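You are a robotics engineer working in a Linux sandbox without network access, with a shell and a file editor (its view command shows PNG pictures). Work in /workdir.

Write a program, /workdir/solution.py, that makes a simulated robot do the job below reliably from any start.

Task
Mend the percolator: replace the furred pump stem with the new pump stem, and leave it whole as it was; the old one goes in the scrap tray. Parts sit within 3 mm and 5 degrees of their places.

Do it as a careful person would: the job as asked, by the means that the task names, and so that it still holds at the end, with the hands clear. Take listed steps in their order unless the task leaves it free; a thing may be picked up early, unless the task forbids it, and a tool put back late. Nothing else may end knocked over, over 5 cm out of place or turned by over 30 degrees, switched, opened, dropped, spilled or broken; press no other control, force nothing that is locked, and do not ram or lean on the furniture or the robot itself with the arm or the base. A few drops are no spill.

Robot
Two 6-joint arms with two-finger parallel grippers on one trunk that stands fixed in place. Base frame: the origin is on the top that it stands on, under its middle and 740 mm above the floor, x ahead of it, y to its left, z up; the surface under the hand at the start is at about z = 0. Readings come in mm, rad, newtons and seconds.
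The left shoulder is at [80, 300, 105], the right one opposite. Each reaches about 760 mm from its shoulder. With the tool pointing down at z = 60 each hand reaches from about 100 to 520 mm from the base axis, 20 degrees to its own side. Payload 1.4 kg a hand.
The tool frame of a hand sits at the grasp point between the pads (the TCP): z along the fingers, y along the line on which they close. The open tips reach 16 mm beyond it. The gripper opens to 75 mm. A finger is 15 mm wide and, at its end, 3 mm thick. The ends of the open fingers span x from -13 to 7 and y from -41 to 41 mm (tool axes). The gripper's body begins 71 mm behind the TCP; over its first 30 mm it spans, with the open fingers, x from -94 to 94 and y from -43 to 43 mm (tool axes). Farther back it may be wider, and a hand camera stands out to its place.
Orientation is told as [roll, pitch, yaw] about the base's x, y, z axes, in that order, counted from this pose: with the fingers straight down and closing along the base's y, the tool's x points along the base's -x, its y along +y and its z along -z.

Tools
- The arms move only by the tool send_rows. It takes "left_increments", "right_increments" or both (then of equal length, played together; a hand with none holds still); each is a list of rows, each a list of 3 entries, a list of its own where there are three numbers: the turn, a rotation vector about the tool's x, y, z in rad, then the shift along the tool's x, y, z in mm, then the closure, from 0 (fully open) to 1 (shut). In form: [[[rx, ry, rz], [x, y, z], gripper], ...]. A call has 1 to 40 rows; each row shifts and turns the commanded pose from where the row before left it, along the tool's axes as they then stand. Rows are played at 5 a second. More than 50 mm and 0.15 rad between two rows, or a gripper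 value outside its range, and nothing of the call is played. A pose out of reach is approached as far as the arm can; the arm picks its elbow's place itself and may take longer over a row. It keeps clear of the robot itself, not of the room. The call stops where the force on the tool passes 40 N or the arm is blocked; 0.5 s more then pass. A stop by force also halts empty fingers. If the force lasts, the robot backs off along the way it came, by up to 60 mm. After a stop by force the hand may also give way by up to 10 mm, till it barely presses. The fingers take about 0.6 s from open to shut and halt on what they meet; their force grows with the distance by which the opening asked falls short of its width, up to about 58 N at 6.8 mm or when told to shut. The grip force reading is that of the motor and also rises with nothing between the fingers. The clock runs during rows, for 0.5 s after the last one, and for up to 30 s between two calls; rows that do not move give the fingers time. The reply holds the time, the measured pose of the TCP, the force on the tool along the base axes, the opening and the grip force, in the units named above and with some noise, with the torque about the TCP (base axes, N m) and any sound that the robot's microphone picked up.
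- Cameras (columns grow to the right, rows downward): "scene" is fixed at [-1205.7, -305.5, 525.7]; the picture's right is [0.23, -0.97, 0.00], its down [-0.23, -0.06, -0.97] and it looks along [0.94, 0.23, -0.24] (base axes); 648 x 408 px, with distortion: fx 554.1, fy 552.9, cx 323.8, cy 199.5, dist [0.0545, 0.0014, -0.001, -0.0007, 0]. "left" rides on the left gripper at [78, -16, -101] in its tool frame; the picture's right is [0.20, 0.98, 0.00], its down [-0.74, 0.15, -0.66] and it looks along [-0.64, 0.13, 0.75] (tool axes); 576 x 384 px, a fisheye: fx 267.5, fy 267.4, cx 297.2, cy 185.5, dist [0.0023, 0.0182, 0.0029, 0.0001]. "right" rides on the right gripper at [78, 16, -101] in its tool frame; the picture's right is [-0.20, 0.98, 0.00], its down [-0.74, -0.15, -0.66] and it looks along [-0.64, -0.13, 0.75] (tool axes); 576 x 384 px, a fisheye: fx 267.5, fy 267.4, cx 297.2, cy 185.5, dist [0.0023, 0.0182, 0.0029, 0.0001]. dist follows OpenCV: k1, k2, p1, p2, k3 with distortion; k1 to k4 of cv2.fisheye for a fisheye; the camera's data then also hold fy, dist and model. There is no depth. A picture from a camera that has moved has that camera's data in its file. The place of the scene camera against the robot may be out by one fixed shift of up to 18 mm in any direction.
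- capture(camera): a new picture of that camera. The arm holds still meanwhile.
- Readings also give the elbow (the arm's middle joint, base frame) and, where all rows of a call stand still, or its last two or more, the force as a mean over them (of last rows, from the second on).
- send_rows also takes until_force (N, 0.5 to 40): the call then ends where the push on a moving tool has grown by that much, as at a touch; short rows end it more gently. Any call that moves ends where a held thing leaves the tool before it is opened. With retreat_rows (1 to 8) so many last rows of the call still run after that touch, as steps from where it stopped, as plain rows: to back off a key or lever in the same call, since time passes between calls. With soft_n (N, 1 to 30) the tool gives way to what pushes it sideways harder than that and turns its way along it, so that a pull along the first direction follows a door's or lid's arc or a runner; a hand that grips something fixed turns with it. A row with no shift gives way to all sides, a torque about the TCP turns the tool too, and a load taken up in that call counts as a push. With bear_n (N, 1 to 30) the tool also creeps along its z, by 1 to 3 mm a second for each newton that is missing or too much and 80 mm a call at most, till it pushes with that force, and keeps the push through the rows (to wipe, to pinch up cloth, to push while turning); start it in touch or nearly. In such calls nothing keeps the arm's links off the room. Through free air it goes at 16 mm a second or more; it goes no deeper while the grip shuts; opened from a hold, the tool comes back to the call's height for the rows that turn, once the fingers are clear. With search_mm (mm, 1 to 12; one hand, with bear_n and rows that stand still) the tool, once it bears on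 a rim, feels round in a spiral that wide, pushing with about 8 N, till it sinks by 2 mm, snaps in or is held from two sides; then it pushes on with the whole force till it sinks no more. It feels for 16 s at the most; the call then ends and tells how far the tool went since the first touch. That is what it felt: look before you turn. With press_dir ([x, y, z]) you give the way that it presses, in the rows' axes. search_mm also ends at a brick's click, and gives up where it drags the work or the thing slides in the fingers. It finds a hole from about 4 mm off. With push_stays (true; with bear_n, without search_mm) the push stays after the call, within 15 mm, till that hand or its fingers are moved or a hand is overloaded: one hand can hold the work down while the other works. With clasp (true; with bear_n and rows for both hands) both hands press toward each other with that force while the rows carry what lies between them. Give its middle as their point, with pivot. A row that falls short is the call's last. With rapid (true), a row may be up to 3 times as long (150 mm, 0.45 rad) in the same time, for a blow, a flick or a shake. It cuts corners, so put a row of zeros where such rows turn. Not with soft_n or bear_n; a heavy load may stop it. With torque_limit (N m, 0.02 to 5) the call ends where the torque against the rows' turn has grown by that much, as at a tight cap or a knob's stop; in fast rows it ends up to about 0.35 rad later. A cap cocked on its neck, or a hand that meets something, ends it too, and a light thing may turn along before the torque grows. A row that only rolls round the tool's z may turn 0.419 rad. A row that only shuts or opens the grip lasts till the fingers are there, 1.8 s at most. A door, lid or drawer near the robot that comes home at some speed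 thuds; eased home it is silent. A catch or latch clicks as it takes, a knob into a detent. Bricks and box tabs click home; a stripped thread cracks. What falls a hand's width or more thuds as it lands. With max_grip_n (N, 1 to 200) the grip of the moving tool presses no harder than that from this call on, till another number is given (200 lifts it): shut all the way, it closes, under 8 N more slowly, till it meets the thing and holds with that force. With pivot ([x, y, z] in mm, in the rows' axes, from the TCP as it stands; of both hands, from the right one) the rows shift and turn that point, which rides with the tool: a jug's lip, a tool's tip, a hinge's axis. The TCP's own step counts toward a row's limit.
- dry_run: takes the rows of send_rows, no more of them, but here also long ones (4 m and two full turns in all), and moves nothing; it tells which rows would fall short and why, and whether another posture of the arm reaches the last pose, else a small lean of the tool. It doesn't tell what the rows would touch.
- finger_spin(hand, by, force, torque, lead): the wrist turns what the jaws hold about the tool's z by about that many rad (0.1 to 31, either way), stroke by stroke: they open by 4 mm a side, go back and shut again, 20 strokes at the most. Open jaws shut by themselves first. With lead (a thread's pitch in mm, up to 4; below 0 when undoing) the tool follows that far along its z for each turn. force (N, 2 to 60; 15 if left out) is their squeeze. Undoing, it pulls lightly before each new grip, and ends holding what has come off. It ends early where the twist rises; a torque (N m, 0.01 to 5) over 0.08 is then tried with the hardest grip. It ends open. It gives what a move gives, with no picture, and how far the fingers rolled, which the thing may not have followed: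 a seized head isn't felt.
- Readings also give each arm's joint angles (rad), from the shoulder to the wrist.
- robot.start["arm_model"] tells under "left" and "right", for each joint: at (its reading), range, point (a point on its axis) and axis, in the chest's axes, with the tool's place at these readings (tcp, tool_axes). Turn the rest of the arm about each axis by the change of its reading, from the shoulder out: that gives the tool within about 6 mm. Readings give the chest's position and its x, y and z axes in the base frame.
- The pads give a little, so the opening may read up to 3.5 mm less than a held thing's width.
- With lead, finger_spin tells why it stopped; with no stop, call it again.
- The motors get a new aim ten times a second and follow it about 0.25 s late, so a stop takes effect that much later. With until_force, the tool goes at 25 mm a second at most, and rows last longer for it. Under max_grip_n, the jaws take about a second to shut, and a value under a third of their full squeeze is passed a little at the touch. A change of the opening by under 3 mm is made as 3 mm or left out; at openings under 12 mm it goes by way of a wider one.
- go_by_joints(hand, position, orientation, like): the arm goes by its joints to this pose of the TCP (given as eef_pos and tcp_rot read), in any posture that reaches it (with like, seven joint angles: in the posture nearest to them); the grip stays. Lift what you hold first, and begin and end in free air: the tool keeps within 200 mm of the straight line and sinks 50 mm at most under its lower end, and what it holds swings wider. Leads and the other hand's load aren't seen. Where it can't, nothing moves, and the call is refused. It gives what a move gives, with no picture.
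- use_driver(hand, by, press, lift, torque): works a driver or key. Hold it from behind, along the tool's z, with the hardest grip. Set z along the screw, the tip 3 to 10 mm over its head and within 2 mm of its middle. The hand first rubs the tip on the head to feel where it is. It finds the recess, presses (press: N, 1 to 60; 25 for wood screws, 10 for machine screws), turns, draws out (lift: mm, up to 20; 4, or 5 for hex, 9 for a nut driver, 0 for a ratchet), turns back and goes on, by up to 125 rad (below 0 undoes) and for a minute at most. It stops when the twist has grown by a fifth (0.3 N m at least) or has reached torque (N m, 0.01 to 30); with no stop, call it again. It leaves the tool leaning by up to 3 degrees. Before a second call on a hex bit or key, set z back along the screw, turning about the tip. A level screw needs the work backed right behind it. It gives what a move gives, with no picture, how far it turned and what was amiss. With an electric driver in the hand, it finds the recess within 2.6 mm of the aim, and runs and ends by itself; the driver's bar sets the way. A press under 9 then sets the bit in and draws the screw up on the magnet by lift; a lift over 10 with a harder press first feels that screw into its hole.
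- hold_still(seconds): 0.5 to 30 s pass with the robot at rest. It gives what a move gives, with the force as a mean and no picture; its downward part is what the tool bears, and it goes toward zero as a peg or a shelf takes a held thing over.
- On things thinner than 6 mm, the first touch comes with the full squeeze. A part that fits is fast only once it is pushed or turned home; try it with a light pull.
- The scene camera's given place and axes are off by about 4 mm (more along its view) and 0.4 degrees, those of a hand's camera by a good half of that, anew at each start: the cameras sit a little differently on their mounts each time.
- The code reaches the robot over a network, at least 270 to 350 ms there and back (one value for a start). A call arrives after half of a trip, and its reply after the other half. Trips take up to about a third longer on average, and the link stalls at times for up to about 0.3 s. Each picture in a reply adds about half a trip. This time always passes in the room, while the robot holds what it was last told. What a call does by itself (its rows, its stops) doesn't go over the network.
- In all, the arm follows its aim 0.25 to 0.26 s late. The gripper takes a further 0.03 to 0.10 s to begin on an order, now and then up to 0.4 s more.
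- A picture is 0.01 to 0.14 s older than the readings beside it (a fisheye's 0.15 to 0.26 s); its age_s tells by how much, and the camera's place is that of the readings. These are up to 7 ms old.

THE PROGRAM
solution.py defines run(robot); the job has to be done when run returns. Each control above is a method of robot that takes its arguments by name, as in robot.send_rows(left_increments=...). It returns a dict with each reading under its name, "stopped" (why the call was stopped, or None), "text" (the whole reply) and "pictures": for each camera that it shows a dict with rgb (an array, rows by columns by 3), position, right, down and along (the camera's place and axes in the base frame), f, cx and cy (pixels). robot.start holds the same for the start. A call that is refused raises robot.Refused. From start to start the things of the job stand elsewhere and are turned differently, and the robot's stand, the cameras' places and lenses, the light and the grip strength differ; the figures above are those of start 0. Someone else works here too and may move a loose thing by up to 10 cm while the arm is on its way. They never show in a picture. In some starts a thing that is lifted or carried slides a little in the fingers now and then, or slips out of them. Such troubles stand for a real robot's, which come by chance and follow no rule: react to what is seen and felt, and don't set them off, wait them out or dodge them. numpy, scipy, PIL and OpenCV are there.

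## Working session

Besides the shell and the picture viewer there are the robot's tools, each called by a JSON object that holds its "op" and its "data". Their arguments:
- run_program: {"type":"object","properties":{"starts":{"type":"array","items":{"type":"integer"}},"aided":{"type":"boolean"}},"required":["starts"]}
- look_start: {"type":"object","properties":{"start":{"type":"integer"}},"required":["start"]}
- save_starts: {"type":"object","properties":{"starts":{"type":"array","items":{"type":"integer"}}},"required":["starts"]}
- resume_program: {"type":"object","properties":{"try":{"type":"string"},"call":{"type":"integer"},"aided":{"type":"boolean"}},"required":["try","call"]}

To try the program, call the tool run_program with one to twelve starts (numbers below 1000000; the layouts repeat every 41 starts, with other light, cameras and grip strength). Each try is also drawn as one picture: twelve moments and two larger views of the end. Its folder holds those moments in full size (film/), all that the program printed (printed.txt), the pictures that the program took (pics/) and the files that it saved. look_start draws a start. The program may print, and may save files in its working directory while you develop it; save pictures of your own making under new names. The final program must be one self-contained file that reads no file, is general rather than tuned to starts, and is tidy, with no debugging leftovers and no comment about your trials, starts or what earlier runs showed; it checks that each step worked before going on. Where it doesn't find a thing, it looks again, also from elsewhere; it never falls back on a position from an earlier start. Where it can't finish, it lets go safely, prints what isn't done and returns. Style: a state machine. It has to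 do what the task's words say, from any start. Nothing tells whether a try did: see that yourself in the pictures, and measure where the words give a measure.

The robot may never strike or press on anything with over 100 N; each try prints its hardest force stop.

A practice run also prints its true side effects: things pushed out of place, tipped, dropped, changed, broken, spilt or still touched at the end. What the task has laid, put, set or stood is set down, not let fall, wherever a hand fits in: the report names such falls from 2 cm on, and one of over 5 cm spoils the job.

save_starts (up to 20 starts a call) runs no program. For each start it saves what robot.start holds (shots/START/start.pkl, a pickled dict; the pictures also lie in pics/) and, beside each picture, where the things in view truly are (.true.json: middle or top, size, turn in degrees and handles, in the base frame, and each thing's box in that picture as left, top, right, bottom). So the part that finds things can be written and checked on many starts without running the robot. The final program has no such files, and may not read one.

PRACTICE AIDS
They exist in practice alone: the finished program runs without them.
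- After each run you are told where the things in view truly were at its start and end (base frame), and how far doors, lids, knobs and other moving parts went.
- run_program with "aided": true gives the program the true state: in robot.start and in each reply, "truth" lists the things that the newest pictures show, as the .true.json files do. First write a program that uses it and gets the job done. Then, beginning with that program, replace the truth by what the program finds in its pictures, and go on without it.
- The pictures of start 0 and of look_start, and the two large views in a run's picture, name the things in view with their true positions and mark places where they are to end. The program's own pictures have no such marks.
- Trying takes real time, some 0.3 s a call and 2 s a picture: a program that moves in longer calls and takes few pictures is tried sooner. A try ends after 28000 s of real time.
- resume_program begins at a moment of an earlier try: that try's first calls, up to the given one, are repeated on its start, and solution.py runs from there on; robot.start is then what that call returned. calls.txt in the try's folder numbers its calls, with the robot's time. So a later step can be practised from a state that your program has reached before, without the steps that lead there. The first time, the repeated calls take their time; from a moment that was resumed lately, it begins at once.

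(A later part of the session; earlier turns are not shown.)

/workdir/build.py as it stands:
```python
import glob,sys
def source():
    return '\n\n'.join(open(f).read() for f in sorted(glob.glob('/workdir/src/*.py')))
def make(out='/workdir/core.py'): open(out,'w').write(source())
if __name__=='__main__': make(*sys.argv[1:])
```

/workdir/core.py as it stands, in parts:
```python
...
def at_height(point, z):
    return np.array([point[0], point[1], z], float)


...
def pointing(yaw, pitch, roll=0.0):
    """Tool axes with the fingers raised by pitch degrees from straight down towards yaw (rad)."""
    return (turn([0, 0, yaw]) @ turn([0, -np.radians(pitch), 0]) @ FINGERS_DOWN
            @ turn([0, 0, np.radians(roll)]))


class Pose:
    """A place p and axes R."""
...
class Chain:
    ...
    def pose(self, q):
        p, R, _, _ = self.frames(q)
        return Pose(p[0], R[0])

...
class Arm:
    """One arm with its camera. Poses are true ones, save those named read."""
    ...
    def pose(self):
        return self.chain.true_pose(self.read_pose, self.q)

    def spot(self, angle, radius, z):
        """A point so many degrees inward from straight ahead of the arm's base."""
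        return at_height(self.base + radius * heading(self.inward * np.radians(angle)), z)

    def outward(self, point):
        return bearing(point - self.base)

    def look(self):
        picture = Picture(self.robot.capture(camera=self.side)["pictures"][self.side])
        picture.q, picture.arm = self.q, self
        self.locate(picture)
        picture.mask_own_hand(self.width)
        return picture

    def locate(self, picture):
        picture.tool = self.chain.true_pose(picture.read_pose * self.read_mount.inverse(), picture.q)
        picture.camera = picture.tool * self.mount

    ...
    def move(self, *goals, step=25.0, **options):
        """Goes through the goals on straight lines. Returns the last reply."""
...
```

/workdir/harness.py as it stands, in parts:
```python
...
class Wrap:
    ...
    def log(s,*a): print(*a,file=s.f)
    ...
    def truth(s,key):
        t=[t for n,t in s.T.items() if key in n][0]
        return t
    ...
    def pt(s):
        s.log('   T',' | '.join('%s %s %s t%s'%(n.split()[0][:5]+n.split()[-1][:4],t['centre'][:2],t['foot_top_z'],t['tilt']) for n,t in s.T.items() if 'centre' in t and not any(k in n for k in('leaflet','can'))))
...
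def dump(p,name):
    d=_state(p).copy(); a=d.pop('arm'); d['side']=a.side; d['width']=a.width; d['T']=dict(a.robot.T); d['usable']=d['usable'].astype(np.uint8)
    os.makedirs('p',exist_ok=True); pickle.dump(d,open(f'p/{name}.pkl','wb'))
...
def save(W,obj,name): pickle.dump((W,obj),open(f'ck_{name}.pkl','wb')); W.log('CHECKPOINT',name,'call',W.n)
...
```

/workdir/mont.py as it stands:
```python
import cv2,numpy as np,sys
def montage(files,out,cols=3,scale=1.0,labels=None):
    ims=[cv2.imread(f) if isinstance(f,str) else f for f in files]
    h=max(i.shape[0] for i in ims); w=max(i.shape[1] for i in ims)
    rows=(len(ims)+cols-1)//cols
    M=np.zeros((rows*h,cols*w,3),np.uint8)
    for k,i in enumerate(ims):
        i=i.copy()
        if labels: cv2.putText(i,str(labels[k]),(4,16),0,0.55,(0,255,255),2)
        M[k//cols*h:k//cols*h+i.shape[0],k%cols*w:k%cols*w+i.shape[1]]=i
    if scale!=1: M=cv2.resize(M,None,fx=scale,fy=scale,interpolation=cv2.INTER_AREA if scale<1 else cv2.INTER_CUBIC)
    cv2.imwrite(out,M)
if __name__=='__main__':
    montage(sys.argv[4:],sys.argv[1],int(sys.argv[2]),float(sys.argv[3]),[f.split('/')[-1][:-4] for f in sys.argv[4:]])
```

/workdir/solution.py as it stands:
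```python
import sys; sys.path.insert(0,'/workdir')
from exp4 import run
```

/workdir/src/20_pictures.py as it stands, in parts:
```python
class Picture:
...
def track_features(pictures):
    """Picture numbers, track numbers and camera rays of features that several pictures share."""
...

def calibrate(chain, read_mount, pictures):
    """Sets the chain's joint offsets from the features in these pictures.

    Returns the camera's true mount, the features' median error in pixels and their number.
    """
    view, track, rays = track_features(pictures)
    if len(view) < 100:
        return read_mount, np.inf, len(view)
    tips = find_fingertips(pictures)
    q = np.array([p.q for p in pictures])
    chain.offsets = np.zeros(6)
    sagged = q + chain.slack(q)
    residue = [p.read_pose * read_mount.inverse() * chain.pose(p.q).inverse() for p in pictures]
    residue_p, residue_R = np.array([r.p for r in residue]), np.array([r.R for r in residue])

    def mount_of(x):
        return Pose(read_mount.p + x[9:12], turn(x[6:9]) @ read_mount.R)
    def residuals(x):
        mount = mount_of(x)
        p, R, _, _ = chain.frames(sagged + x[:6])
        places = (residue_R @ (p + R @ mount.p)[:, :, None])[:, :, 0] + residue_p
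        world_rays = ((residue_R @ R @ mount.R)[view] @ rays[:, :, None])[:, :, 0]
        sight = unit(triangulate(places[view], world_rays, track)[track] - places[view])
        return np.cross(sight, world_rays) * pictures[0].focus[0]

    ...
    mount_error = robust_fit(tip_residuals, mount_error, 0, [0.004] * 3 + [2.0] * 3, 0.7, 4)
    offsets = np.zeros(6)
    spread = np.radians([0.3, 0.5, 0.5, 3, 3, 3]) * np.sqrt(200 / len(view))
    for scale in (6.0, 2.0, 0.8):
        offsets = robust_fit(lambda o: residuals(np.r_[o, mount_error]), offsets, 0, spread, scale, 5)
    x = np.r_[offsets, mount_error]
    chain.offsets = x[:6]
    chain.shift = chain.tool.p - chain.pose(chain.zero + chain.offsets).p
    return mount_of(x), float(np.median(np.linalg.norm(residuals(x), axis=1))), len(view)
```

```bash
cd /workdir && cat dims.py view.py lg.sh tab.py; ls runs; python tab.py | head -50; ls runs/012_start6/p runs/014_start6/p runs/015_start6/p runs/017_start6/p
```

```text
from harness import *
from view import path
from mont import montage
def P(run,*names): return [load(path(run,n)) for n in names]
def tb(p,key):
    t=[t for n,t in p.T.items() if key in n][0]; return np.array([*t['centre'][:2],t['foot_top_z'][0]],float)
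def draw(p,items,k=4,size=130,centre=None):
    im=p.rgb[:,:,::-1]; sh,pose=items[0]
    c=p.project(pose.to_world([0,0,sh.height/2]) if centre is None else centre)
    x0=int(np.clip(c[0]-size/2,0,576-size));y0=int(np.clip(c[1]-size/2,0,384-size))
    im=cv2.resize(np.ascontiguousarray(im[y0:y0+size,x0:x0+size]),None,fx=k,fy=k,interpolation=cv2.INTER_CUBIC)
    for i,(sh,pose) in enumerate(items):
        pts,_=visible_edges(sh,pose,p,[it for j,it in enumerate(items) if j!=i])
        for u in p.project(pose.to_world(pts)): cv2.circle(im,tuple(((u-[x0,y0]+.5)*k*8-4).astype(int).tolist()),8,[(0,0,255),(0,255,255),(255,0,255),(0,255,0)][i%4],-1,cv2.LINE_AA,3)
    return np.ascontiguousarray(im[::-1,::-1])
def heat(pics,poses,R,Z,arc):
    H=np.zeros((len(Z),len(R)));N=H.copy()
    for p,pose in zip(pics,poses):
        a=bearing(pose.to_local(p.camera.p))+np.radians(arc)
        o=np.stack([np.cos(a),np.sin(a),0*a],1);d=np.stack([-np.sin(a),np.cos(a),0*a],1)
        pts=R[None,:,None,None]*o+Z[:,None,None,None]*UP
        s,u=edge_strength(p,*in_picture(p,pose.to_world(pts),np.broadcast_to(d@pose.R.T,pts.shape)))
        H+=(u*s/(s+6)).sum(2);N+=u.sum(2)
    return H/(N+1)
def peaks(H,R,Z,n=10):
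    m=(ndimage.maximum_filter(H,9)==H); i,j=np.nonzero(m); o=np.argsort(-H[i,j])[:n]
    return ' '.join('(%.1f,%.1f):%.2f'%(R[j[k]],Z[i[k]],H[i[k],j[k]]) for k in o)
if __name__=='__main__':
    sets={'stemA':(Shape([(0,0),(30,0),(30,2),(3.5,13),(3.5,137)],[(30,2)],[(3.5,75,3.5,135)]),P(15,'A0','A1','A3'),'furred',0,(35,140)),
     'stemB':(Shape([(0,0),(30,0),(30,2),(3.5,13),(3.5,137)],[(30,2)],[(3.5,75,3.5,135)]),P(15,'B0','B1','B3'),'new pump',0,(35,140)),
     'basket':(Shape([(0,0),(43.5,0),(43.5,40)],[(43.5,40)]),P(14,'bas_put','bas_put2','bas_put3'),'grounds',0,(50,45)),
     'spreader':(Shape([(0,0),(44,0),(44,2)],[(44,2)]),P(14,'spr_put','spr_put2','spr_put3'),'spreader',0,(50,20)),
     'lid':(Shape([(0,0),(54,0),(54,7)],[(54,7)]),P(14,'lid_put','lid_put2','lid_put3'),'lid',0,(60,50)),
     'pot':(Shape([(0,0),(58,0),(53.5,125)],[(53.5,125)]),P(15,'empty0','empty1','empty2','empty3','A0','A2','old_put3'),'percolator pot',1,(62,130))}
    O=[]
    for name,(sh,pics,key,ispot,(rm,zm)) in sets.items():
        g=tb(pics[-1],key)
        if ispot: g=g-6*heading(np.radians(-62))
        pose,q=fit_shape(sh,upright(g),pics,reaches=(6,4,3,2,1.5,1.5))
        each=[fit_shape(sh,pose,[p],spread=(1,1,.3,.002,.002))[0] for p in pics]
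        print(name,'%.2f'%q,pose.p-g,[e.p-pose.p for e in each])
        R=np.arange(1,rm,.2);Z=np.arange(-4,zm,.2);row=[]
        for nm,arc in (('all',np.linspace(0,360,48,endpoint=False)),('near',np.linspace(-95,95,32)),('far',np.linspace(85,275,32))):
            H=heat(pics,each,R,Z,arc);print('  ',nm,peaks(H,R,Z,8))
            row.append(cv2.applyColorMap((H[::-1]*400).clip(0,255).astype(np.uint8),cv2.COLORMAP_INFERNO))
        im=np.zeros((730,930,3),np.uint8);r=np.hstack(row);im[-r.shape[0]:,:r.shape[1]]=r;O.append(im)
    montage(O,'v/m.png',3,0.55,list(sets))
"""view.py run cols zoom name[:x:y:w:h] ... (upright pictures) -> v/m.png"""
import sys,glob
from harness import load
from mont import montage
import numpy as np,cv2
def path(run,n): return glob.glob('/workdir/runs/%03d_*'%int(run))[0]+f'/p/{n}.pkl'
if __name__=='__main__':
    k=float(sys.argv[3]);O=[];L=[]
    for a in sys.argv[4:]:
        n,*b=a.split(':');run=sys.argv[1]
        if '/' in n: run,n=n.split('/')
        im=np.ascontiguousarray(load(path(run,n)).rgb[::-1,::-1,::-1])
        if b: x,y,w,h=map(int,b);im=im[y:y+h,x:x+w]
        O.append(cv2.resize(im,None,fx=k,fy=k,interpolation=cv2.INTER_CUBIC));L.append(n)
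    montage(O,'v/m.png',int(sys.argv[2]),1,L)
#!/bin/bash
# lg.sh run [from] [n]
f=$(ls -d /workdir/runs/$(printf %03d $1)_*)/log.txt
grep -v "capture\|   T " $f | tail -n +${2:-1} | head -${3:-200} | cut -c1-${4:-220}
import json,pickle,glob
import numpy as np
def truth(s):
    T={}
    for c in ['scene','left','right']:
        for t in json.load(open(f'shots/{s}/pics/000_{c}.true.json'))['things']:
            T.setdefault(t['name'],t)
    return T
if __name__=='__main__':
  for s in range(41):
    d=pickle.load(open(f'shots/{s}/start.pkl','rb'))
    T=truth(s)
    def f(n):
        if n not in T: return '      -      '
        t=T[n]; return '%4d,%4d,%4d'%(t['centre'][0],t['centre'][1],t['yaw'])
    print('%2d'%s,'Lx%d Rx%d'%(d['left_eef_pos'][0],d['right_eef_pos'][0]),'lid',f('percolator lid'),'new',f('new pump stem'),'tray',f('scrap tray'),'leaf',f('percolator leaflet'),'can',f('coffee can'),'cam',d['pictures']['scene']['position'].astype(int), set(T)-{'percolator lid','new pump stem','scrap tray','percolator leaflet','coffee can','perc scrap','percolator pot','spreader plate','furred pump stem'} or '', {(tuple(t['size'])) for n,t in T.items() if 'percolator pot' in n or 'stem' in n}-{(199,116,125),(60,60,137)} or '')
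002_start1
005_start2
006_start2
007_start2
008_start2
009_start2
010_start2
011_start2
011_start28
011_start6
012_start6
013_start6
014_start6
015_start6
016_start6
017_start6
 0 Lx398 Rx306 lid  406, 166,-125 new       -       tray  212,-141,-135 leaf  580,-101,-141 can  297,-509,-145 cam [-1205  -305   525]  
 1 Lx398 Rx399 lid  376, 175, -85 new  196,   8, -50 tray  400,-200, -90 leaf  634,  63, -91 can  720,-400,-100 cam [ -564 -1237   517]  
 2 Lx399 Rx400 lid  285,  65, -61 new   74,-111,  42 tray  367,-269,  36 leaf  620, -65, -97 can  720,-500,-100 cam [-148 -736  477]  
 3 Lx398 Rx397 lid  309, 130, -46 new  395, -69,-128 tray  311,-226,-179 leaf  637,  30, -94 can  670,-450,-100 cam [-293 1362  606]  
 4 Lx396 Rx398 lid  276, 109, -29 new  242, -50, -68 tray  400,-200, -90 leaf  619, 173, -98 can  720,-400,-100 cam [153 862 361]  
 5 Lx398 Rx399 lid  430, 192, -97 new  269, 100,  21 tray  212,-141,-135 leaf  622, -99,-124 can  297,-509,-145 cam [-765 -159  524]  
 6 Lx399 Rx398 lid  318, 150, -55 new  216,-125,  72 tray  400,-200, -90 leaf  588, 142, -98 can  720,-400,-100 cam [-529 -745  628]  
 7 Lx399 Rx398 lid  261, 105,-114 new  103,-119,-162 tray  350,-150, -90 leaf  573, 304, -88 can  670,-350,-100 cam [ -654 -1181   780]  
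 8 Lx398 Rx398 lid  211, -19,-102 new  238,-204,  86 tray  400,-300, -90 leaf  540,  48,-107 can  720,-500,-100 cam [-513 -437  507]  
 9 Lx399 Rx400 lid  286, 141,-144 new  246,-100,   9 tray  400,-200, -90 leaf  607, 261, -71 can  720,-400,-100 cam [-408  443  418]  
10 Lx398 Rx398 lid  371, 123, -96 new  202,-281, -11 tray  392,-136, -14 leaf  625, -17, -90 can  720,-500,-100 cam [-1213  2061   690]  
11 Lx399 Rx398 lid  309, 159, -57 new  289, -35, -51 tray  400,-200, -90 leaf  638, 266,-101 can  720,-400,-100 cam [-881 -913  788]  
12 Lx397 Rx398 lid  326, 129,-103 new  258,-171, 133 tray  400,-200, -90 leaf  599, 278, -84 can  720,-400,-100 cam [ 64 877 372]  
13 Lx307 Rx398 lid  180, 157, -99 new   66,-160,  -2 tray  300,-200, -90 leaf  474, 204, -92 can  620,-400,-100 cam [-475 -940  537]  
14 Lx398 Rx396 lid  352, 127,-129 new  215, -59,  70 tray  400,-200, -90 leaf  650,  27, -75 can  720,-400,-100 cam [-841  887  665]  
15 Lx397 Rx397 lid  297, 137,-146 new  208,-148, -79 tray  350,-150, -90 leaf  610, 104, -82 can  670,-350,-100 cam [-53 697 326]  
16 Lx307 Rx398 lid  349, 180,-120 new  157, 145,  41 tray  350,-150, -90 leaf  591, 281, -95 can  670,-350,-100 cam [-180 -617  481]  
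17 Lx398 Rx398 lid  290, 146, -59 new  200, -67,  80 tray  400,-100, -90 leaf  593, 349, -94 can  720,-300,-100 cam [-674 -663  570]  
18 Lx399 Rx398 lid  314,  89,-102 new  198, -86,-137 tray  400,-300, -90 leaf  579, 174, -86 can  720,-500,-100 cam [104 807 329]  
19 Lx396 Rx397 lid  352, 181, -76 new       -       tray  350,-150, -90 leaf  607, 135,-100 can  670,-350,-100 cam [-1395 -1942  1057]  
20 Lx398 Rx398 lid  340, 165,-113 new  154,  42, -32 tray  350,-150, -90 leaf  605, 202, -77 can  670,-350,-100 cam [ 37 709 523]  
21 Lx398 Rx399 lid  202,   4,-102 new  197,-179,-125 tray  400,-300, -90 leaf  524,  64,-105 can  720,-500,-100 cam [-498 -517  493]  
22 Lx399 Rx398 lid  177,  69,-164 new  446,  69,-155 tray  334,-202,-174 leaf  612,  41, -89 can  720,-400,-100 cam [ -681 -1754   863]  
23 Lx398 Rx398 lid  315, 112, -66 new  139,  50,  85 tray  297,-110, 175 leaf  584, 216, -75 can  670,-350,-100 cam [-49 720 457]  
24 Lx398 Rx398 lid  256, 123,-124 new  246,-108,  89 tray  400,-200, -90 leaf  625, 120, -84 can  720,-400,-100 cam [114 181 999]  
25 Lx397 Rx398 lid  348, 125,-151 new  267,-113,  12 tray  400,-200, -90 leaf  669, 133, -96 can  720,-400,-100 cam [-970 2214 1012]  
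26 Lx399 Rx398 lid  355, 111,-157 new   39, 105, 107 tray  177,-106,-135 leaf  556, -18,-143 can  262,-474,-145 cam [-1209     7   431]  
27 Lx398 Rx397 lid  332, 162, -32 new  249,-129, 171 tray  400,-200, -90 leaf  612, 183, -79 can  720,-400,-100 cam [-1333  1985   897]  
28 Lx399 Rx397 lid  285,  62, -84 new  226,-169,  87 tray  400,-300, -90 leaf  635, 153, -86 can  720,-500,-100 cam [  43 -849  461]  
29 Lx399 Rx399 lid  209,  27, -67 new  365, 101,-103 tray  400,-300, -90 leaf  632, -21, -79 can  720,-500,-100 cam [-262  507 1158]  
30 Lx399 Rx399 lid  277,  59, -88 new  223,-289,-114 tray  400,-300, -90 leaf  513, 188, -84 can  720,-500,-100 cam [-303  632  444]  
31 Lx396 Rx398 lid  416, 157,-110 new   64, 113,   0 tray  212,-141,-135 leaf  661, -26,-153 can  297,-509,-145 cam [-467  115  512]  
32 Lx397 Rx397 lid  326,  93, -22 new       -       tray  372,-147,-116 leaf  632,  45, -87 can  720,-400,-100 cam [ -44 1029  550]  
33 Lx398 Rx399 lid  299, 112,-105 new  115, -55,  58 tray  350,-150, -90 leaf  552, 299,-100 can  670,-350,-100 cam [ 61 915 463]  
34 Lx398 Rx397 lid  371, 171,-124 new  133,  65,  82 tray  400,-100, -90 leaf  638, 293, -99 can  720,-300,-100 cam [-525 -699  696]  
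35 Lx399 Rx397 lid  273, 105, -60 new  134,-202,  91 tray  400,-200, -90 leaf  584, 247, -99 can  720,-400,-100 cam [-551 -826  498]  
36 Lx399 Rx399 lid  348, 150, -20 new  265, -40, -64 tray  400,-200, -90 leaf  642, 259, -83 can  720,-400,-100 cam [-194  713  352]  
37 Lx399 Rx399 lid  321, 159,-157 new       -       tray  400,-200, -90 leaf  634, 253, -86 can  720,-400,-100 cam [-689 1278  569]  
38 Lx398 Rx397 lid       -       new  236,-170, -25 tray  400,-300, -90 leaf  620,  75,-100 can  720,-500,-100 cam [-148 1047  603]  
39 Lx398 Rx398 lid  246,  77, -35 new  428,  61,-161 tray  359,-165,  92 leaf  670, 182, -99 can  720,-400,-100 cam [297 908 354]  
40 Lx397 Rx398 lid       -       new  283, -92,  89 tray  400,-200, -90 leaf  595, 146, -96 can  720,-400,-100 cam [-117 1473  741]  
runs/012_start6/p:
bas_at.pkl
bas_far.pkl
bas_grip.pkl
bas_held.pkl
bas_hover.pkl
bas_over.pkl
bas_put.pkl
bas_put2.pkl
empty0.pkl
empty1.pkl
empty2.pkl
empty3.pkl
h_at.pkl
h_far.pkl
h_hover.pkl
h_popped.pkl
lid_at.pkl
lid_far.pkl
lid_grip.pkl
lid_held.pkl
lid_hover.pkl
lid_over.pkl
lid_put.pkl
lid_put2.pkl
old_at.pkl
old_far.pkl
old_grip.pkl
old_held.pkl
old_hover.pkl
old_over.pkl
old_put.pkl
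old_put2.pkl
side0.pkl
side1.pkl
side2.pkl
side3.pkl
side4.pkl
side5.pkl
side6.pkl
side7.pkl
sl0.pkl
sl1.pkl
sl2.pkl
sl3.pkl
sl4.pkl
sl5.pkl
sl6.pkl
sl7.pkl
sl8.pkl
sl9.pkl
spr_at.pkl
spr_far.pkl
spr_grip.pkl
spr_held.pkl
spr_hover.pkl
spr_over.pkl
spr_put.pkl
spr_put2.pkl
sr0.pkl
sr1.pkl
sr2.pkl
sr3.pkl
sr4.pkl
sr5.pkl
sr6.pkl
sr7.pkl
sr8.pkl
sr9.pkl

runs/014_start6/p:
bas_at.pkl
bas_far.pkl
bas_grip.pkl
bas_held.pkl
bas_hover.pkl
bas_over.pkl
bas_put.pkl
bas_put2.pkl
bas_put3.pkl
bas_side.pkl
h_at.pkl
h_grip.pkl
h_hover.pkl
h_popped.pkl
lid_at.pkl
lid_far.pkl
lid_grip.pkl
lid_held.pkl
lid_hover.pkl
lid_over.pkl
lid_put.pkl
lid_put2.pkl
lid_put3.pkl
lid_side.pkl
old_at.pkl
old_far.pkl
old_grip.pkl
old_held.pkl
old_hover.pkl
old_side.pkl
side0.pkl
spr_at.pkl
spr_far.pkl
spr_grip.pkl
spr_held.pkl
spr_hover.pkl
spr_over.pkl
spr_put.pkl
spr_put2.pkl
spr_put3.pkl
spr_side.pkl

runs/015_start6/p:
A0.pkl
A1.pkl
A2.pkl
A3.pkl
B0.pkl
B1.pkl
B2.pkl
B3.pkl
empty0.pkl
empty1.pkl
empty2.pkl
empty3.pkl
old_at.pkl
old_far.pkl
old_grip.pkl
old_held.pkl
old_hover.pkl
old_over.pkl
old_put.pkl
old_put2.pkl
old_put3.pkl
old_side.pkl

runs/017_start6/p:
bas_h0.pkl
bas_h1.pkl
bas_h2.pkl
bas_h3.pkl
bas_h4.pkl
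bas_h5.pkl
bas_h6.pkl
bas_h7.pkl
bas_h8.pkl
bas_hover.pkl
bas_in.pkl
bas_t0.pkl
bas_t1.pkl
bas_t2.pkl
bas_t3.pkl
bas_t4.pkl
bas_t5.pkl
bas_t6.pkl
bas_t7.pkl
bas_t8.pkl
tip0.pkl
tip1.pkl
```

View /workdir/start0/pics/000_scene.png

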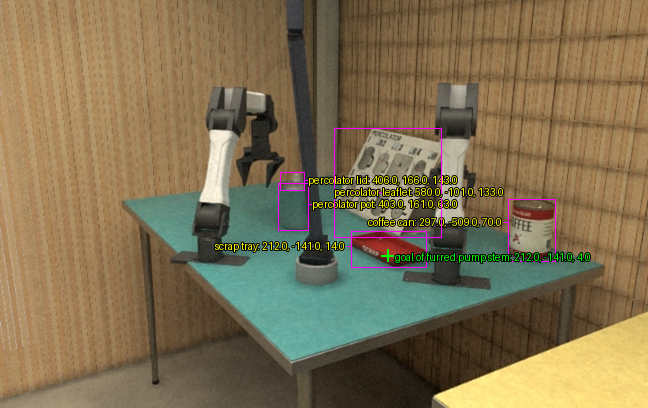

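```bash
cd /workdir && python view.py 12 4 0.8 sl0 sl1 sl2 sl3 sl4 sl5 sl6 sl7 sl8 sl9 sr3 sr4 sr5 sr6 sr7 sr8 && cp v/m.png v/a.png && python view.py 14 4 0.8 lid_far lid_hover lid_held lid_put2 spr_hover spr_held spr_put2 bas_hover bas_held bas_put2 old_far old_hover 15/old_held 15/old_put2 15/empty0 15/B1 && cp v/m.png v/b.png
```

```text
(no output)
```

View /workdir/v/a.png

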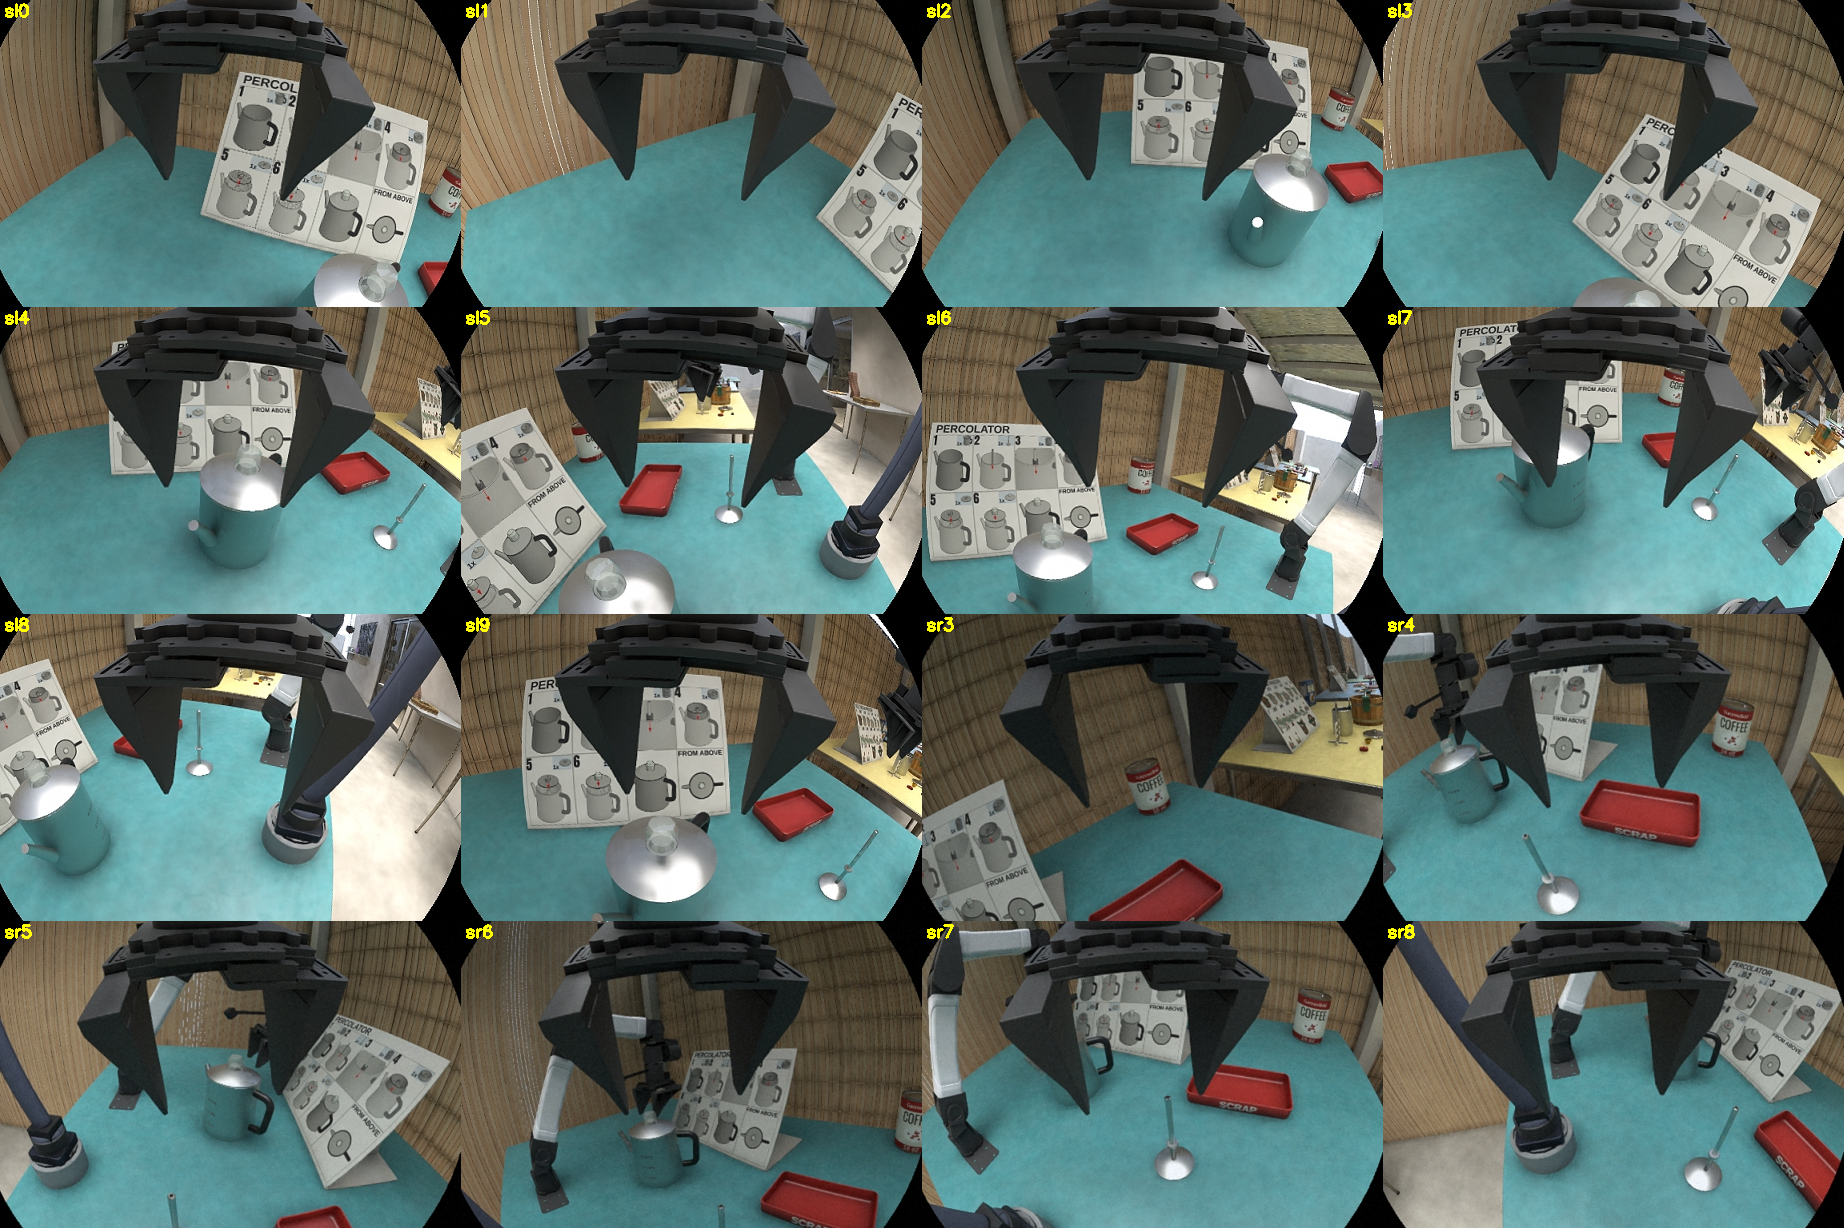

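View /workdir/v/b.png

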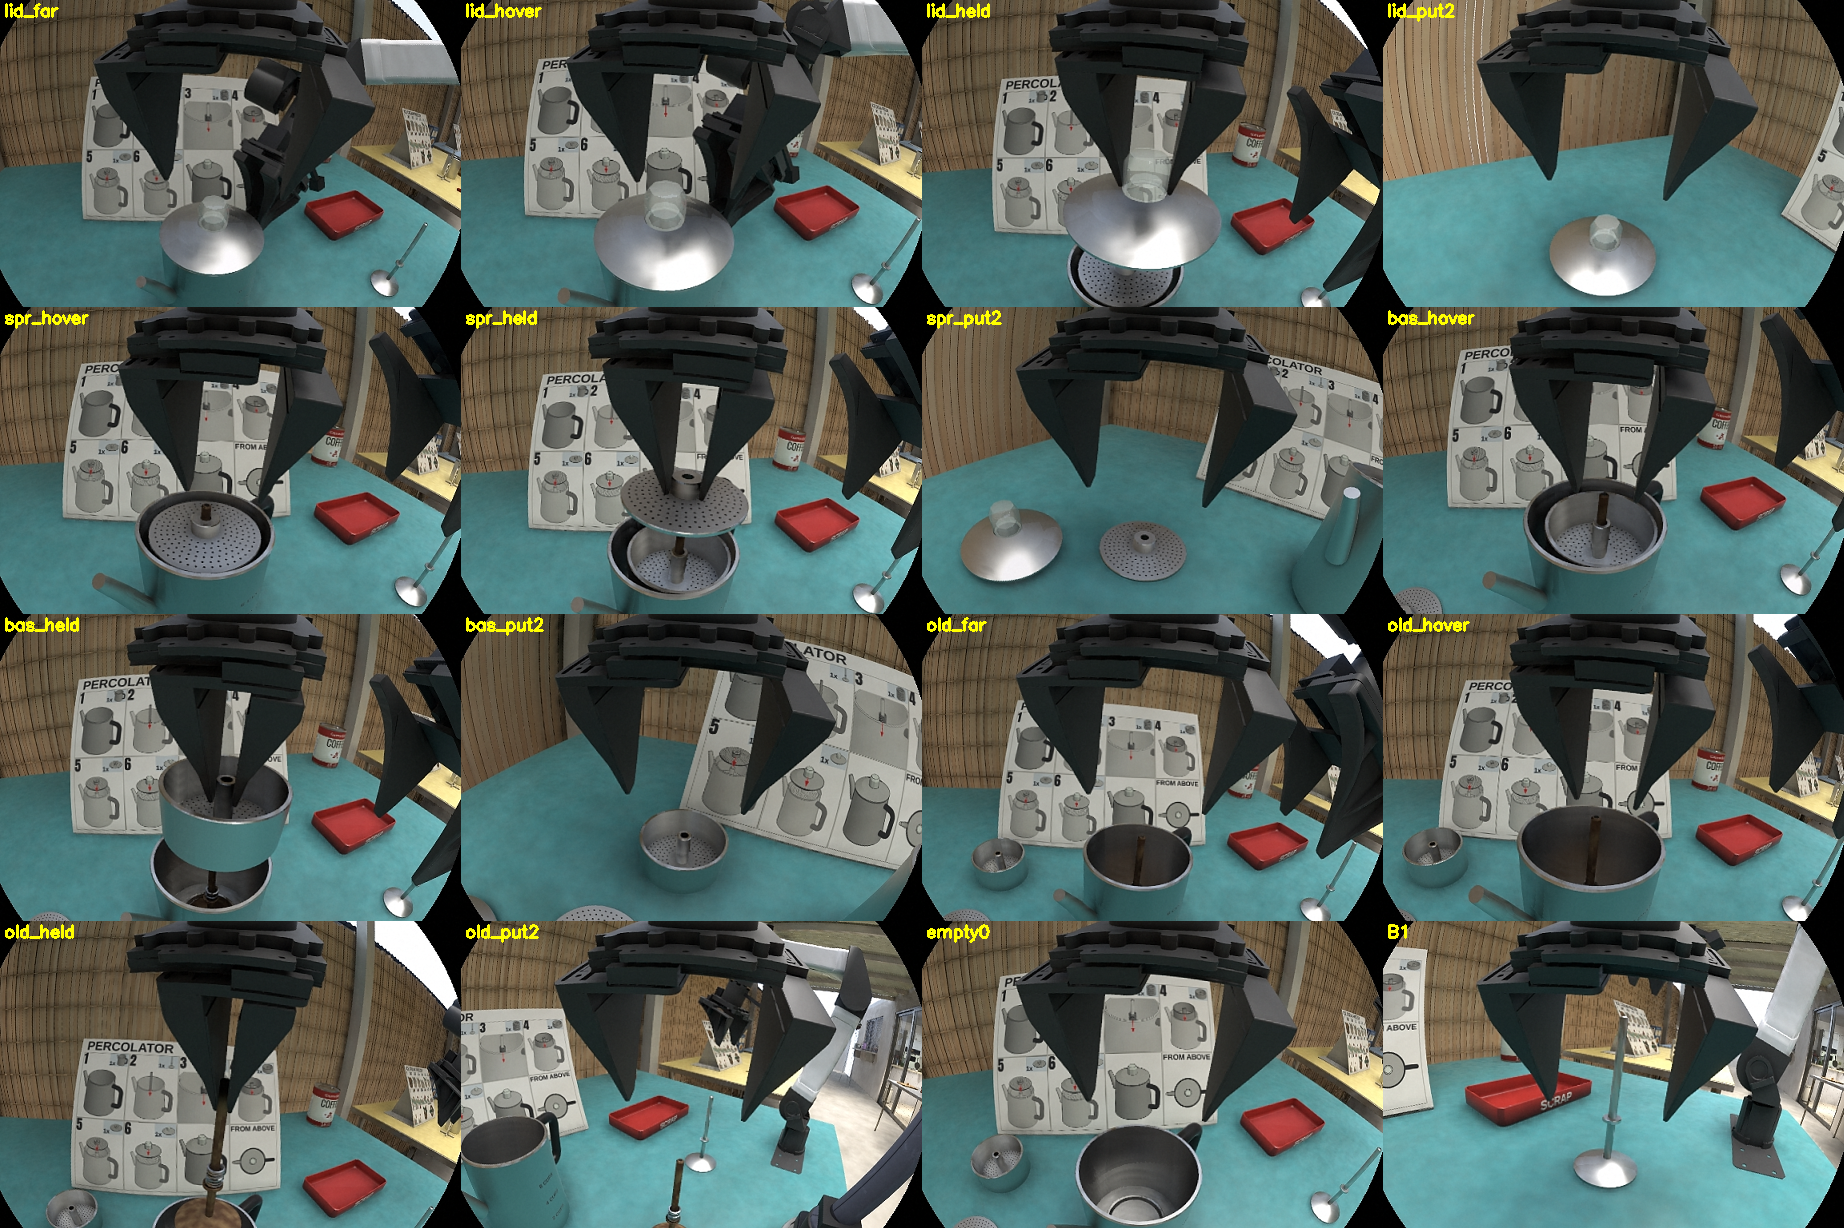

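```bash
cd /workdir && python - <<'E'
from tab import truth
T=truth(6)
for n,t in T.items(): print(t)
E
python - <<'E'
import re
p='/workdir/src/20_pictures.py'
s=open(p).read()
s=s.replace('''def calibrate(chain, read_mount, pictures):
    """Sets the chain's joint offsets from the features in these pictures.

    Returns the camera's true mount, the features' median error in pixels and their number.
    """
    view, track, rays = track_features(pictures)
    if len(view) < 100:
        return read_mount, np.inf, len(view)
''','''def calibrate(chain, read_mount, pictures, features):
    """Sets the chain's joint offsets from the pictures' features.

    Returns the camera's true mount and the features' median error in pixels.
    """
    view, track, rays = features
    if len(view) < 100:
        return read_mount, np.inf
''')
s=s.replace('''float(np.median(np.linalg.norm(residuals(x), axis=1))), len(view)
''','''float(np.median(np.linalg.norm(residuals(x), axis=1)))
''')
open(p,'w').write(s)
E
tail -5 src/20_pictures.py
cat > exp5.py <<'E'
from harness import *
import re
SURVEY=[(0,270,230,25,0,0),(-40,220,210,15,0,0),(-10,200,205,15,0,-25),(20,260,260,35,-25,20),(30,200,205,15,0,0),(45,270,235,25,25,-25),
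        (55,200,280,40,0,0),(60,190,205,15,0,25),(85,180,205,15,0,0),(35,280,225,22,0,0)]
def survey(a):
    a.move(Pose(at_height(a.pose.p,165)-[25,0,0],pointing(0,15)),Pose(a.spot(0,270,230),pointing(0,25)))
    P=[]
    for ang,r,z,pitch,sw,roll in SURVEY:
        p=a.spot(ang,r,z); a.move(Pose(p,pointing(a.outward(p)+a.inward*np.radians(sw),pitch,a.inward*roll)),step=35); P.append(a.look())
    F=track_features(P); a.mount,e=calibrate(a.chain,a.read_mount,P,F)
    a.robot.log('cal',a.side,e,len(F[0]),np.degrees(a.chain.offsets),a.chain.shift,a.mount.p-a.read_mount.p)
    for i,p in enumerate(P): a.locate(p); dump(p,f's{a.side[0]}{i}')
    a.aim=a.pose
    a.move(*[Pose(a.spot(g,220,220),pointing(a.outward(a.spot(g,220,220)),22)) for g in (20,0,-20,-40,-60)],step=35)
def run(robot):
    W=Wrap(robot); L,R=Arm(W,'left'),Arm(W,'right')
    survey(R); survey(L); save(W,(L,R),'cal'); W.pt()
E
python build.py; echo "from exp5 import run" > solution.py
```

```text
{'name': 'percolator pot', 'centre': [321.0, 145.0, 63.0], 'size': [199.0, 116.0, 125.0], 'yaw': -55.0, 'tilt': 0, 'foot_top_z': [0.0, 125.0], 'box': [241, 200, 321, 263]}
{'name': 'new pump stem', 'centre': [216.0, -125.0, 69.0], 'size': [60.0, 60.0, 137.0], 'yaw': 72.0, 'tilt': 0, 'foot_top_z': [0.0, 137.0], 'box': [324, 248, 347, 317]}
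{'name': 'percolator lid', 'centre': [318.0, 150.0, 143.0], 'size': [108.0, 108.0, 47.0], 'yaw': -55.0, 'tilt': 0, 'foot_top_z': [119.0, 166.0], 'box': [255, 187, 301, 213]}
{'name': 'perc scrap', 'top': [400.0, -200.0, 4.0], 'size': [194.0, 104.0], 'yaw': -90.0}
{'name': 'scrap tray', 'centre': [400.0, -200.0, 14.0], 'size': [200.0, 110.0, 28.0], 'yaw': -90.0, 'tilt': 0, 'foot_top_z': [0.0, 28.0], 'box': [401, 258, 474, 311]}
{'name': 'percolator leaflet', 'centre': [588.0, 142.0, 133.0], 'size': [420.0, 193.0, 265.0], 'yaw': -98.0, 'tilt': 0, 'foot_top_z': [0.0, 265.0], 'box': [284, 111, 433, 250]}
{'name': 'coffee can', 'centre': [720.0, -400.0, 70.0], 'size': [102.0, 97.0, 140.0], 'yaw': -100.0, 'tilt': 0, 'foot_top_z': [0.0, 140.0], 'box': [545, 199, 604, 274]}
        offsets = robust_fit(lambda o: residuals(np.r_[o, mount_error]), offsets, 0, spread, scale, 5)
    x = np.r_[offsets, mount_error]
    chain.offsets = x[:6]
    chain.shift = chain.tool.p - chain.pose(chain.zero + chain.offsets).p
    return mount_of(x), float(np.median(np.linalg.norm(residuals(x), axis=1)))
```

{"op": "run_program", "data": {"starts": [0,5,8,13,16,22,26,30,39], "aided": true}}

```text
start 0: the program crashed; ended at 0 s after 0 calls; force stops 0; side effects: none; picture: runs/018_start0/film.png
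truly, at the start (base frame, mm): percolator pot middle [403.0, 161.0, 63.0], turned -125.0 degrees; spreader plate middle [406.0, 166.0, 122.0], turned -125.0 degrees; percolator lid middle [406.0, 166.0, 143.0], turned -125.0 degrees; furred pump stem middle [406.0, 166.0, 73.0], turned -125.0 degrees; perc scrap top [212.0, -141.0, 4.0], turned -135.0 degrees; coffee can middle [297.0, -509.0, 70.0], turned -145.0 degrees; scrap tray middle [212.0, -141.0, 14.0], turned -135.0 degrees; percolator leaflet middle [580.0, -101.0, 133.0], turned -141.0 degrees
truly, at the end (base frame, mm): percolator pot middle [403.0, 161.0, 63.0], turned -125.0 degrees; spreader plate middle [406.0, 166.0, 122.0], turned -125.0 degrees; percolator lid middle [406.0, 166.0, 143.0], turned -125.0 degrees; furred pump stem middle [406.0, 166.0, 73.0], turned -125.0 degrees; perc scrap top [212.0, -141.0, 4.0], turned -135.0 degrees; coffee can middle [297.0, -509.0, 70.0], turned -145.0 degrees; scrap tray middle [212.0, -141.0, 14.0], turned -135.0 degrees; percolator leaflet middle [580.0, -101.0, 133.0], turned -141.0 degrees
Traceback (most recent call last):
  File "solution.py", line 1, in <module>
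    from exp5 import run
ModuleNotFoundError: No module named 'exp5'

start 5: the program crashed; ended at 0 s after 0 calls; force stops 0; side effects: none; picture: runs/018_start5/film.png
truly, at the start (base frame, mm): percolator pot middle [429.0, 186.0, 63.0], turned -97.0 degrees; new pump stem middle [269.0, 100.0, 69.0], turned 21.0 degrees; spreader plate middle [430.0, 192.0, 122.0], turned -97.0 degrees; percolator lid middle [430.0, 192.0, 143.0], turned -97.0 degrees; furred pump stem middle [430.0, 192.0, 73.0], turned -97.0 degrees; perc scrap top [212.0, -141.0, 4.0], turned -135.0 degrees; coffee can middle [297.0, -509.0, 70.0], turned -145.0 degrees; scrap tray middle [212.0, -141.0, 14.0], turned -135.0 degrees; percolator leaflet middle [622.0, -99.0, 133.0], turned -124.0 degrees
truly, at the end (base frame, mm): percolator pot middle [429.0, 186.0, 63.0], turned -97.0 degrees; new pump stem middle [269.0, 100.0, 69.0], turned 21.0 degrees; spreader plate middle [430.0, 192.0, 122.0], turned -97.0 degrees; percolator lid middle [430.0, 192.0, 143.0], turned -97.0 degrees; furred pump stem middle [430.0, 192.0, 73.0], turned -97.0 degrees; perc scrap top [212.0, -141.0, 4.0], turned -135.0 degrees; coffee can middle [297.0, -509.0, 70.0], turned -145.0 degrees; scrap tray middle [212.0, -141.0, 14.0], turned -135.0 degrees; percolator leaflet middle [622.0, -99.0, 133.0], turned -124.0 degrees
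Traceback (most recent call last):
  File "solution.py", line 1, in <module>
    from exp5 import run
ModuleNotFoundError: No module named 'exp5'

start 8: the program crashed; ended at 0 s after 0 calls; force stops 0; side effects: none; picture: runs/018_start8/film.png
truly, at the start (base frame, mm): percolator pot middle [209.0, -25.0, 63.0], turned -102.0 degrees; new pump stem middle [238.0, -204.0, 69.0], turned 86.0 degrees; percolator lid middle [211.0, -19.0, 143.0], turned -102.0 degrees; perc scrap top [400.0, -300.0, 4.0], turned -90.0 degrees; scrap tray middle [400.0, -300.0, 14.0], turned -90.0 degrees; percolator leaflet middle [540.0, 48.0, 133.0], turned -107.0 degrees; coffee can middle [720.0, -500.0, 70.0], turned -100.0 degrees
truly, at the end (base frame, mm): percolator pot middle [209.0, -25.0, 63.0], turned -102.0 degrees; new pump stem middle [238.0, -204.0, 69.0], turned 86.0 degrees; percolator lid middle [211.0, -19.0, 143.0], turned -102.0 degrees; perc scrap top [400.0, -300.0, 4.0], turned -90.0 degrees; scrap tray middle [400.0, -300.0, 14.0], turned -90.0 degrees; percolator leaflet middle [540.0, 48.0, 133.0], turned -107.0 degrees; coffee can middle [720.0, -500.0, 70.0], turned -100.0 degrees
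Traceback (most recent call last):
  File "solution.py", line 1, in <module>
    from exp5 import run
ModuleNotFoundError: No module named 'exp5'

start 13: the program crashed; ended at 0 s after 0 calls; force stops 0; side effects: none; picture: runs/018_start13/film.png
truly, at the start (base frame, mm): percolator pot middle [179.0, 152.0, 63.0], turned -99.0 degrees; new pump stem middle [66.0, -160.0, 69.0], turned -2.0 degrees; percolator lid middle [180.0, 157.0, 143.0], turned -99.0 degrees; perc scrap top [300.0, -200.0, 4.0], turned -90.0 degrees; scrap tray middle [300.0, -200.0, 14.0], turned -90.0 degrees; percolator leaflet middle [474.0, 204.0, 133.0], turned -92.0 degrees; coffee can middle [620.0, -400.0, 70.0], turned -100.0 degrees
truly, at the end (base frame, mm): percolator pot middle [179.0, 152.0, 63.0], turned -99.0 degrees; new pump stem middle [66.0, -160.0, 69.0], turned -2.0 degrees; percolator lid middle [180.0, 157.0, 143.0], turned -99.0 degrees; perc scrap top [300.0, -200.0, 4.0], turned -90.0 degrees; scrap tray middle [300.0, -200.0, 14.0], turned -90.0 degrees; percolator leaflet middle [474.0, 204.0, 133.0], turned -92.0 degrees; coffee can middle [620.0, -400.0, 70.0], turned -100.0 degrees
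Traceback (most recent call last):
  File "solution.py", line 1, in <module>
    from exp5 import run
ModuleNotFoundError: No module named 'exp5'

start 16: the program crashed; ended at 0 s after 0 calls; force stops 0; side effects: none; picture: runs/018_start16/film.png
truly, at the start (base frame, mm): percolator pot middle [346.0, 175.0, 63.0], turned -120.0 degrees; new pump stem middle [157.0, 145.0, 69.0], turned 41.0 degrees; spreader plate middle [349.0, 180.0, 122.0], turned -120.0 degrees; percolator lid middle [349.0, 180.0, 143.0], turned -120.0 degrees; furred pump stem middle [349.0, 180.0, 73.0], turned -120.0 degrees; perc scrap top [350.0, -150.0, 4.0], turned -90.0 degrees; scrap tray middle [350.0, -150.0, 14.0], turned -90.0 degrees; percolator leaflet middle [591.0, 281.0, 133.0], turned -95.0 degrees; coffee can middle [670.0, -350.0, 70.0], turned -100.0 degrees
truly, at the end (base frame, mm): percolator pot middle [346.0, 175.0, 63.0], turned -120.0 degrees; new pump stem middle [157.0, 145.0, 69.0], turned 41.0 degrees; spreader plate middle [349.0, 180.0, 122.0], turned -120.0 degrees; percolator lid middle [349.0, 180.0, 143.0], turned -120.0 degrees; furred pump stem middle [349.0, 180.0, 73.0], turned -120.0 degrees; perc scrap top [350.0, -150.0, 4.0], turned -90.0 degrees; scrap tray middle [350.0, -150.0, 14.0], turned -90.0 degrees; percolator leaflet middle [591.0, 281.0, 133.0], turned -95.0 degrees; coffee can middle [670.0, -350.0, 70.0], turned -100.0 degrees
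Traceback (most recent call last):
  File "solution.py", line 1, in <module>
    from exp5 import run
ModuleNotFoundError: No module named 'exp5'

start 22: the program crashed; ended at 0 s after 0 calls; force stops 0; side effects: none; picture: runs/018_start22/film.png
truly, at the start (base frame, mm): percolator pot middle [171.0, 67.0, 63.0], turned -164.0 degrees; new pump stem middle [446.0, 69.0, 69.0], turned -155.0 degrees; percolator lid middle [177.0, 69.0, 143.0], turned -164.0 degrees; perc scrap top [334.0, -202.0, 4.0], turned -174.0 degrees; scrap tray middle [334.0, -202.0, 14.0], turned -174.0 degrees; percolator leaflet middle [612.0, 41.0, 133.0], turned -89.0 degrees; coffee can middle [720.0, -400.0, 70.0], turned -100.0 degrees
truly, at the end (base frame, mm): percolator pot middle [171.0, 67.0, 63.0], turned -164.0 degrees; new pump stem middle [446.0, 69.0, 69.0], turned -155.0 degrees; percolator lid middle [177.0, 69.0, 143.0], turned -164.0 degrees; perc scrap top [334.0, -202.0, 4.0], turned -174.0 degrees; scrap tray middle [334.0, -202.0, 14.0], turned -174.0 degrees; percolator leaflet middle [612.0, 41.0, 133.0], turned -89.0 degrees; coffee can middle [720.0, -400.0, 70.0], turned -100.0 degrees
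Traceback (most recent call last):
  File "solution.py", line 1, in <module>
    from exp5 import run
ModuleNotFoundError: No module named 'exp5'

start 26: the program crashed; ended at 0 s after 0 calls; force stops 0; side effects: none; picture: runs/018_start26/film.png
truly, at the start (base frame, mm): percolator pot middle [350.0, 108.0, 63.0], turned -157.0 degrees; new pump stem middle [39.0, 105.0, 69.0], turned 107.0 degrees; percolator lid middle [355.0, 111.0, 143.0], turned -157.0 degrees; coffee can middle [262.0, -474.0, 70.0], turned -145.0 degrees; scrap tray middle [177.0, -106.0, 14.0], turned -135.0 degrees; percolator leaflet middle [556.0, -18.0, 133.0], turned -143.0 degrees
truly, at the end (base frame, mm): percolator pot middle [350.0, 108.0, 63.0], turned -157.0 degrees; new pump stem middle [39.0, 105.0, 69.0], turned 107.0 degrees; percolator lid middle [355.0, 111.0, 143.0], turned -157.0 degrees; coffee can middle [262.0, -474.0, 70.0], turned -145.0 degrees; scrap tray middle [177.0, -106.0, 14.0], turned -135.0 degrees; percolator leaflet middle [556.0, -18.0, 133.0], turned -143.0 degrees
Traceback (most recent call last):
  File "solution.py", line 1, in <module>
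    from exp5 import run
ModuleNotFoundError: No module named 'exp5'

start 30: the program crashed; ended at 0 s after 0 calls; force stops 0; side effects: none; picture: runs/018_start30/film.png
truly, at the start (base frame, mm): percolator pot middle [277.0, 53.0, 63.0], turned -88.0 degrees; new pump stem middle [223.0, -289.0, 69.0], turned -114.0 degrees; percolator lid middle [277.0, 59.0, 143.0], turned -88.0 degrees; perc scrap top [400.0, -300.0, 4.0], turned -90.0 degrees; scrap tray middle [400.0, -300.0, 14.0], turned -90.0 degrees; percolator leaflet middle [513.0, 188.0, 133.0], turned -84.0 degrees; coffee can middle [720.0, -500.0, 70.0], turned -100.0 degrees
truly, at the end (base frame, mm): percolator pot middle [277.0, 53.0, 63.0], turned -88.0 degrees; new pump stem middle [223.0, -289.0, 69.0], turned -114.0 degrees; percolator lid middle [277.0, 59.0, 143.0], turned -88.0 degrees; perc scrap top [400.0, -300.0, 4.0], turned -90.0 degrees; scrap tray middle [400.0, -300.0, 14.0], turned -90.0 degrees; percolator leaflet middle [513.0, 188.0, 133.0], turned -84.0 degrees; coffee can middle [720.0, -500.0, 70.0], turned -100.0 degrees
Traceback (most recent call last):
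  File "solution.py", line 1, in <module>
    from exp5 import run
ModuleNotFoundError: No module named 'exp5'

start 39: the program crashed; ended at 0 s after 0 calls; force stops 0; side effects: none; picture: runs/018_start39/film.png
truly, at the start (base frame, mm): percolator pot middle [250.0, 74.0, 63.0], turned -35.0 degrees; new pump stem middle [428.0, 61.0, 69.0], turned -161.0 degrees; percolator lid middle [246.0, 77.0, 143.0], turned -35.0 degrees; perc scrap top [359.0, -165.0, 4.0], turned 92.0 degrees; scrap tray middle [359.0, -165.0, 14.0], turned 92.0 degrees; percolator leaflet middle [670.0, 182.0, 133.0], turned -99.0 degrees; coffee can middle [720.0, -400.0, 70.0], turned -100.0 degrees
truly, at the end (base frame, mm): percolator pot middle [250.0, 74.0, 63.0], turned -35.0 degrees; new pump stem middle [428.0, 61.0, 69.0], turned -161.0 degrees; percolator lid middle [246.0, 77.0, 143.0], turned -35.0 degrees; perc scrap top [359.0, -165.0, 4.0], turned 92.0 degrees; scrap tray middle [359.0, -165.0, 14.0], turned 92.0 degrees; percolator leaflet middle [670.0, 182.0, 133.0], turned -99.0 degrees; coffee can middle [720.0, -400.0, 70.0], turned -100.0 degrees
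Traceback (most recent call last):
  File "solution.py", line 1, in <module>
    from exp5 import run
ModuleNotFoundError: No module named 'exp5'
```

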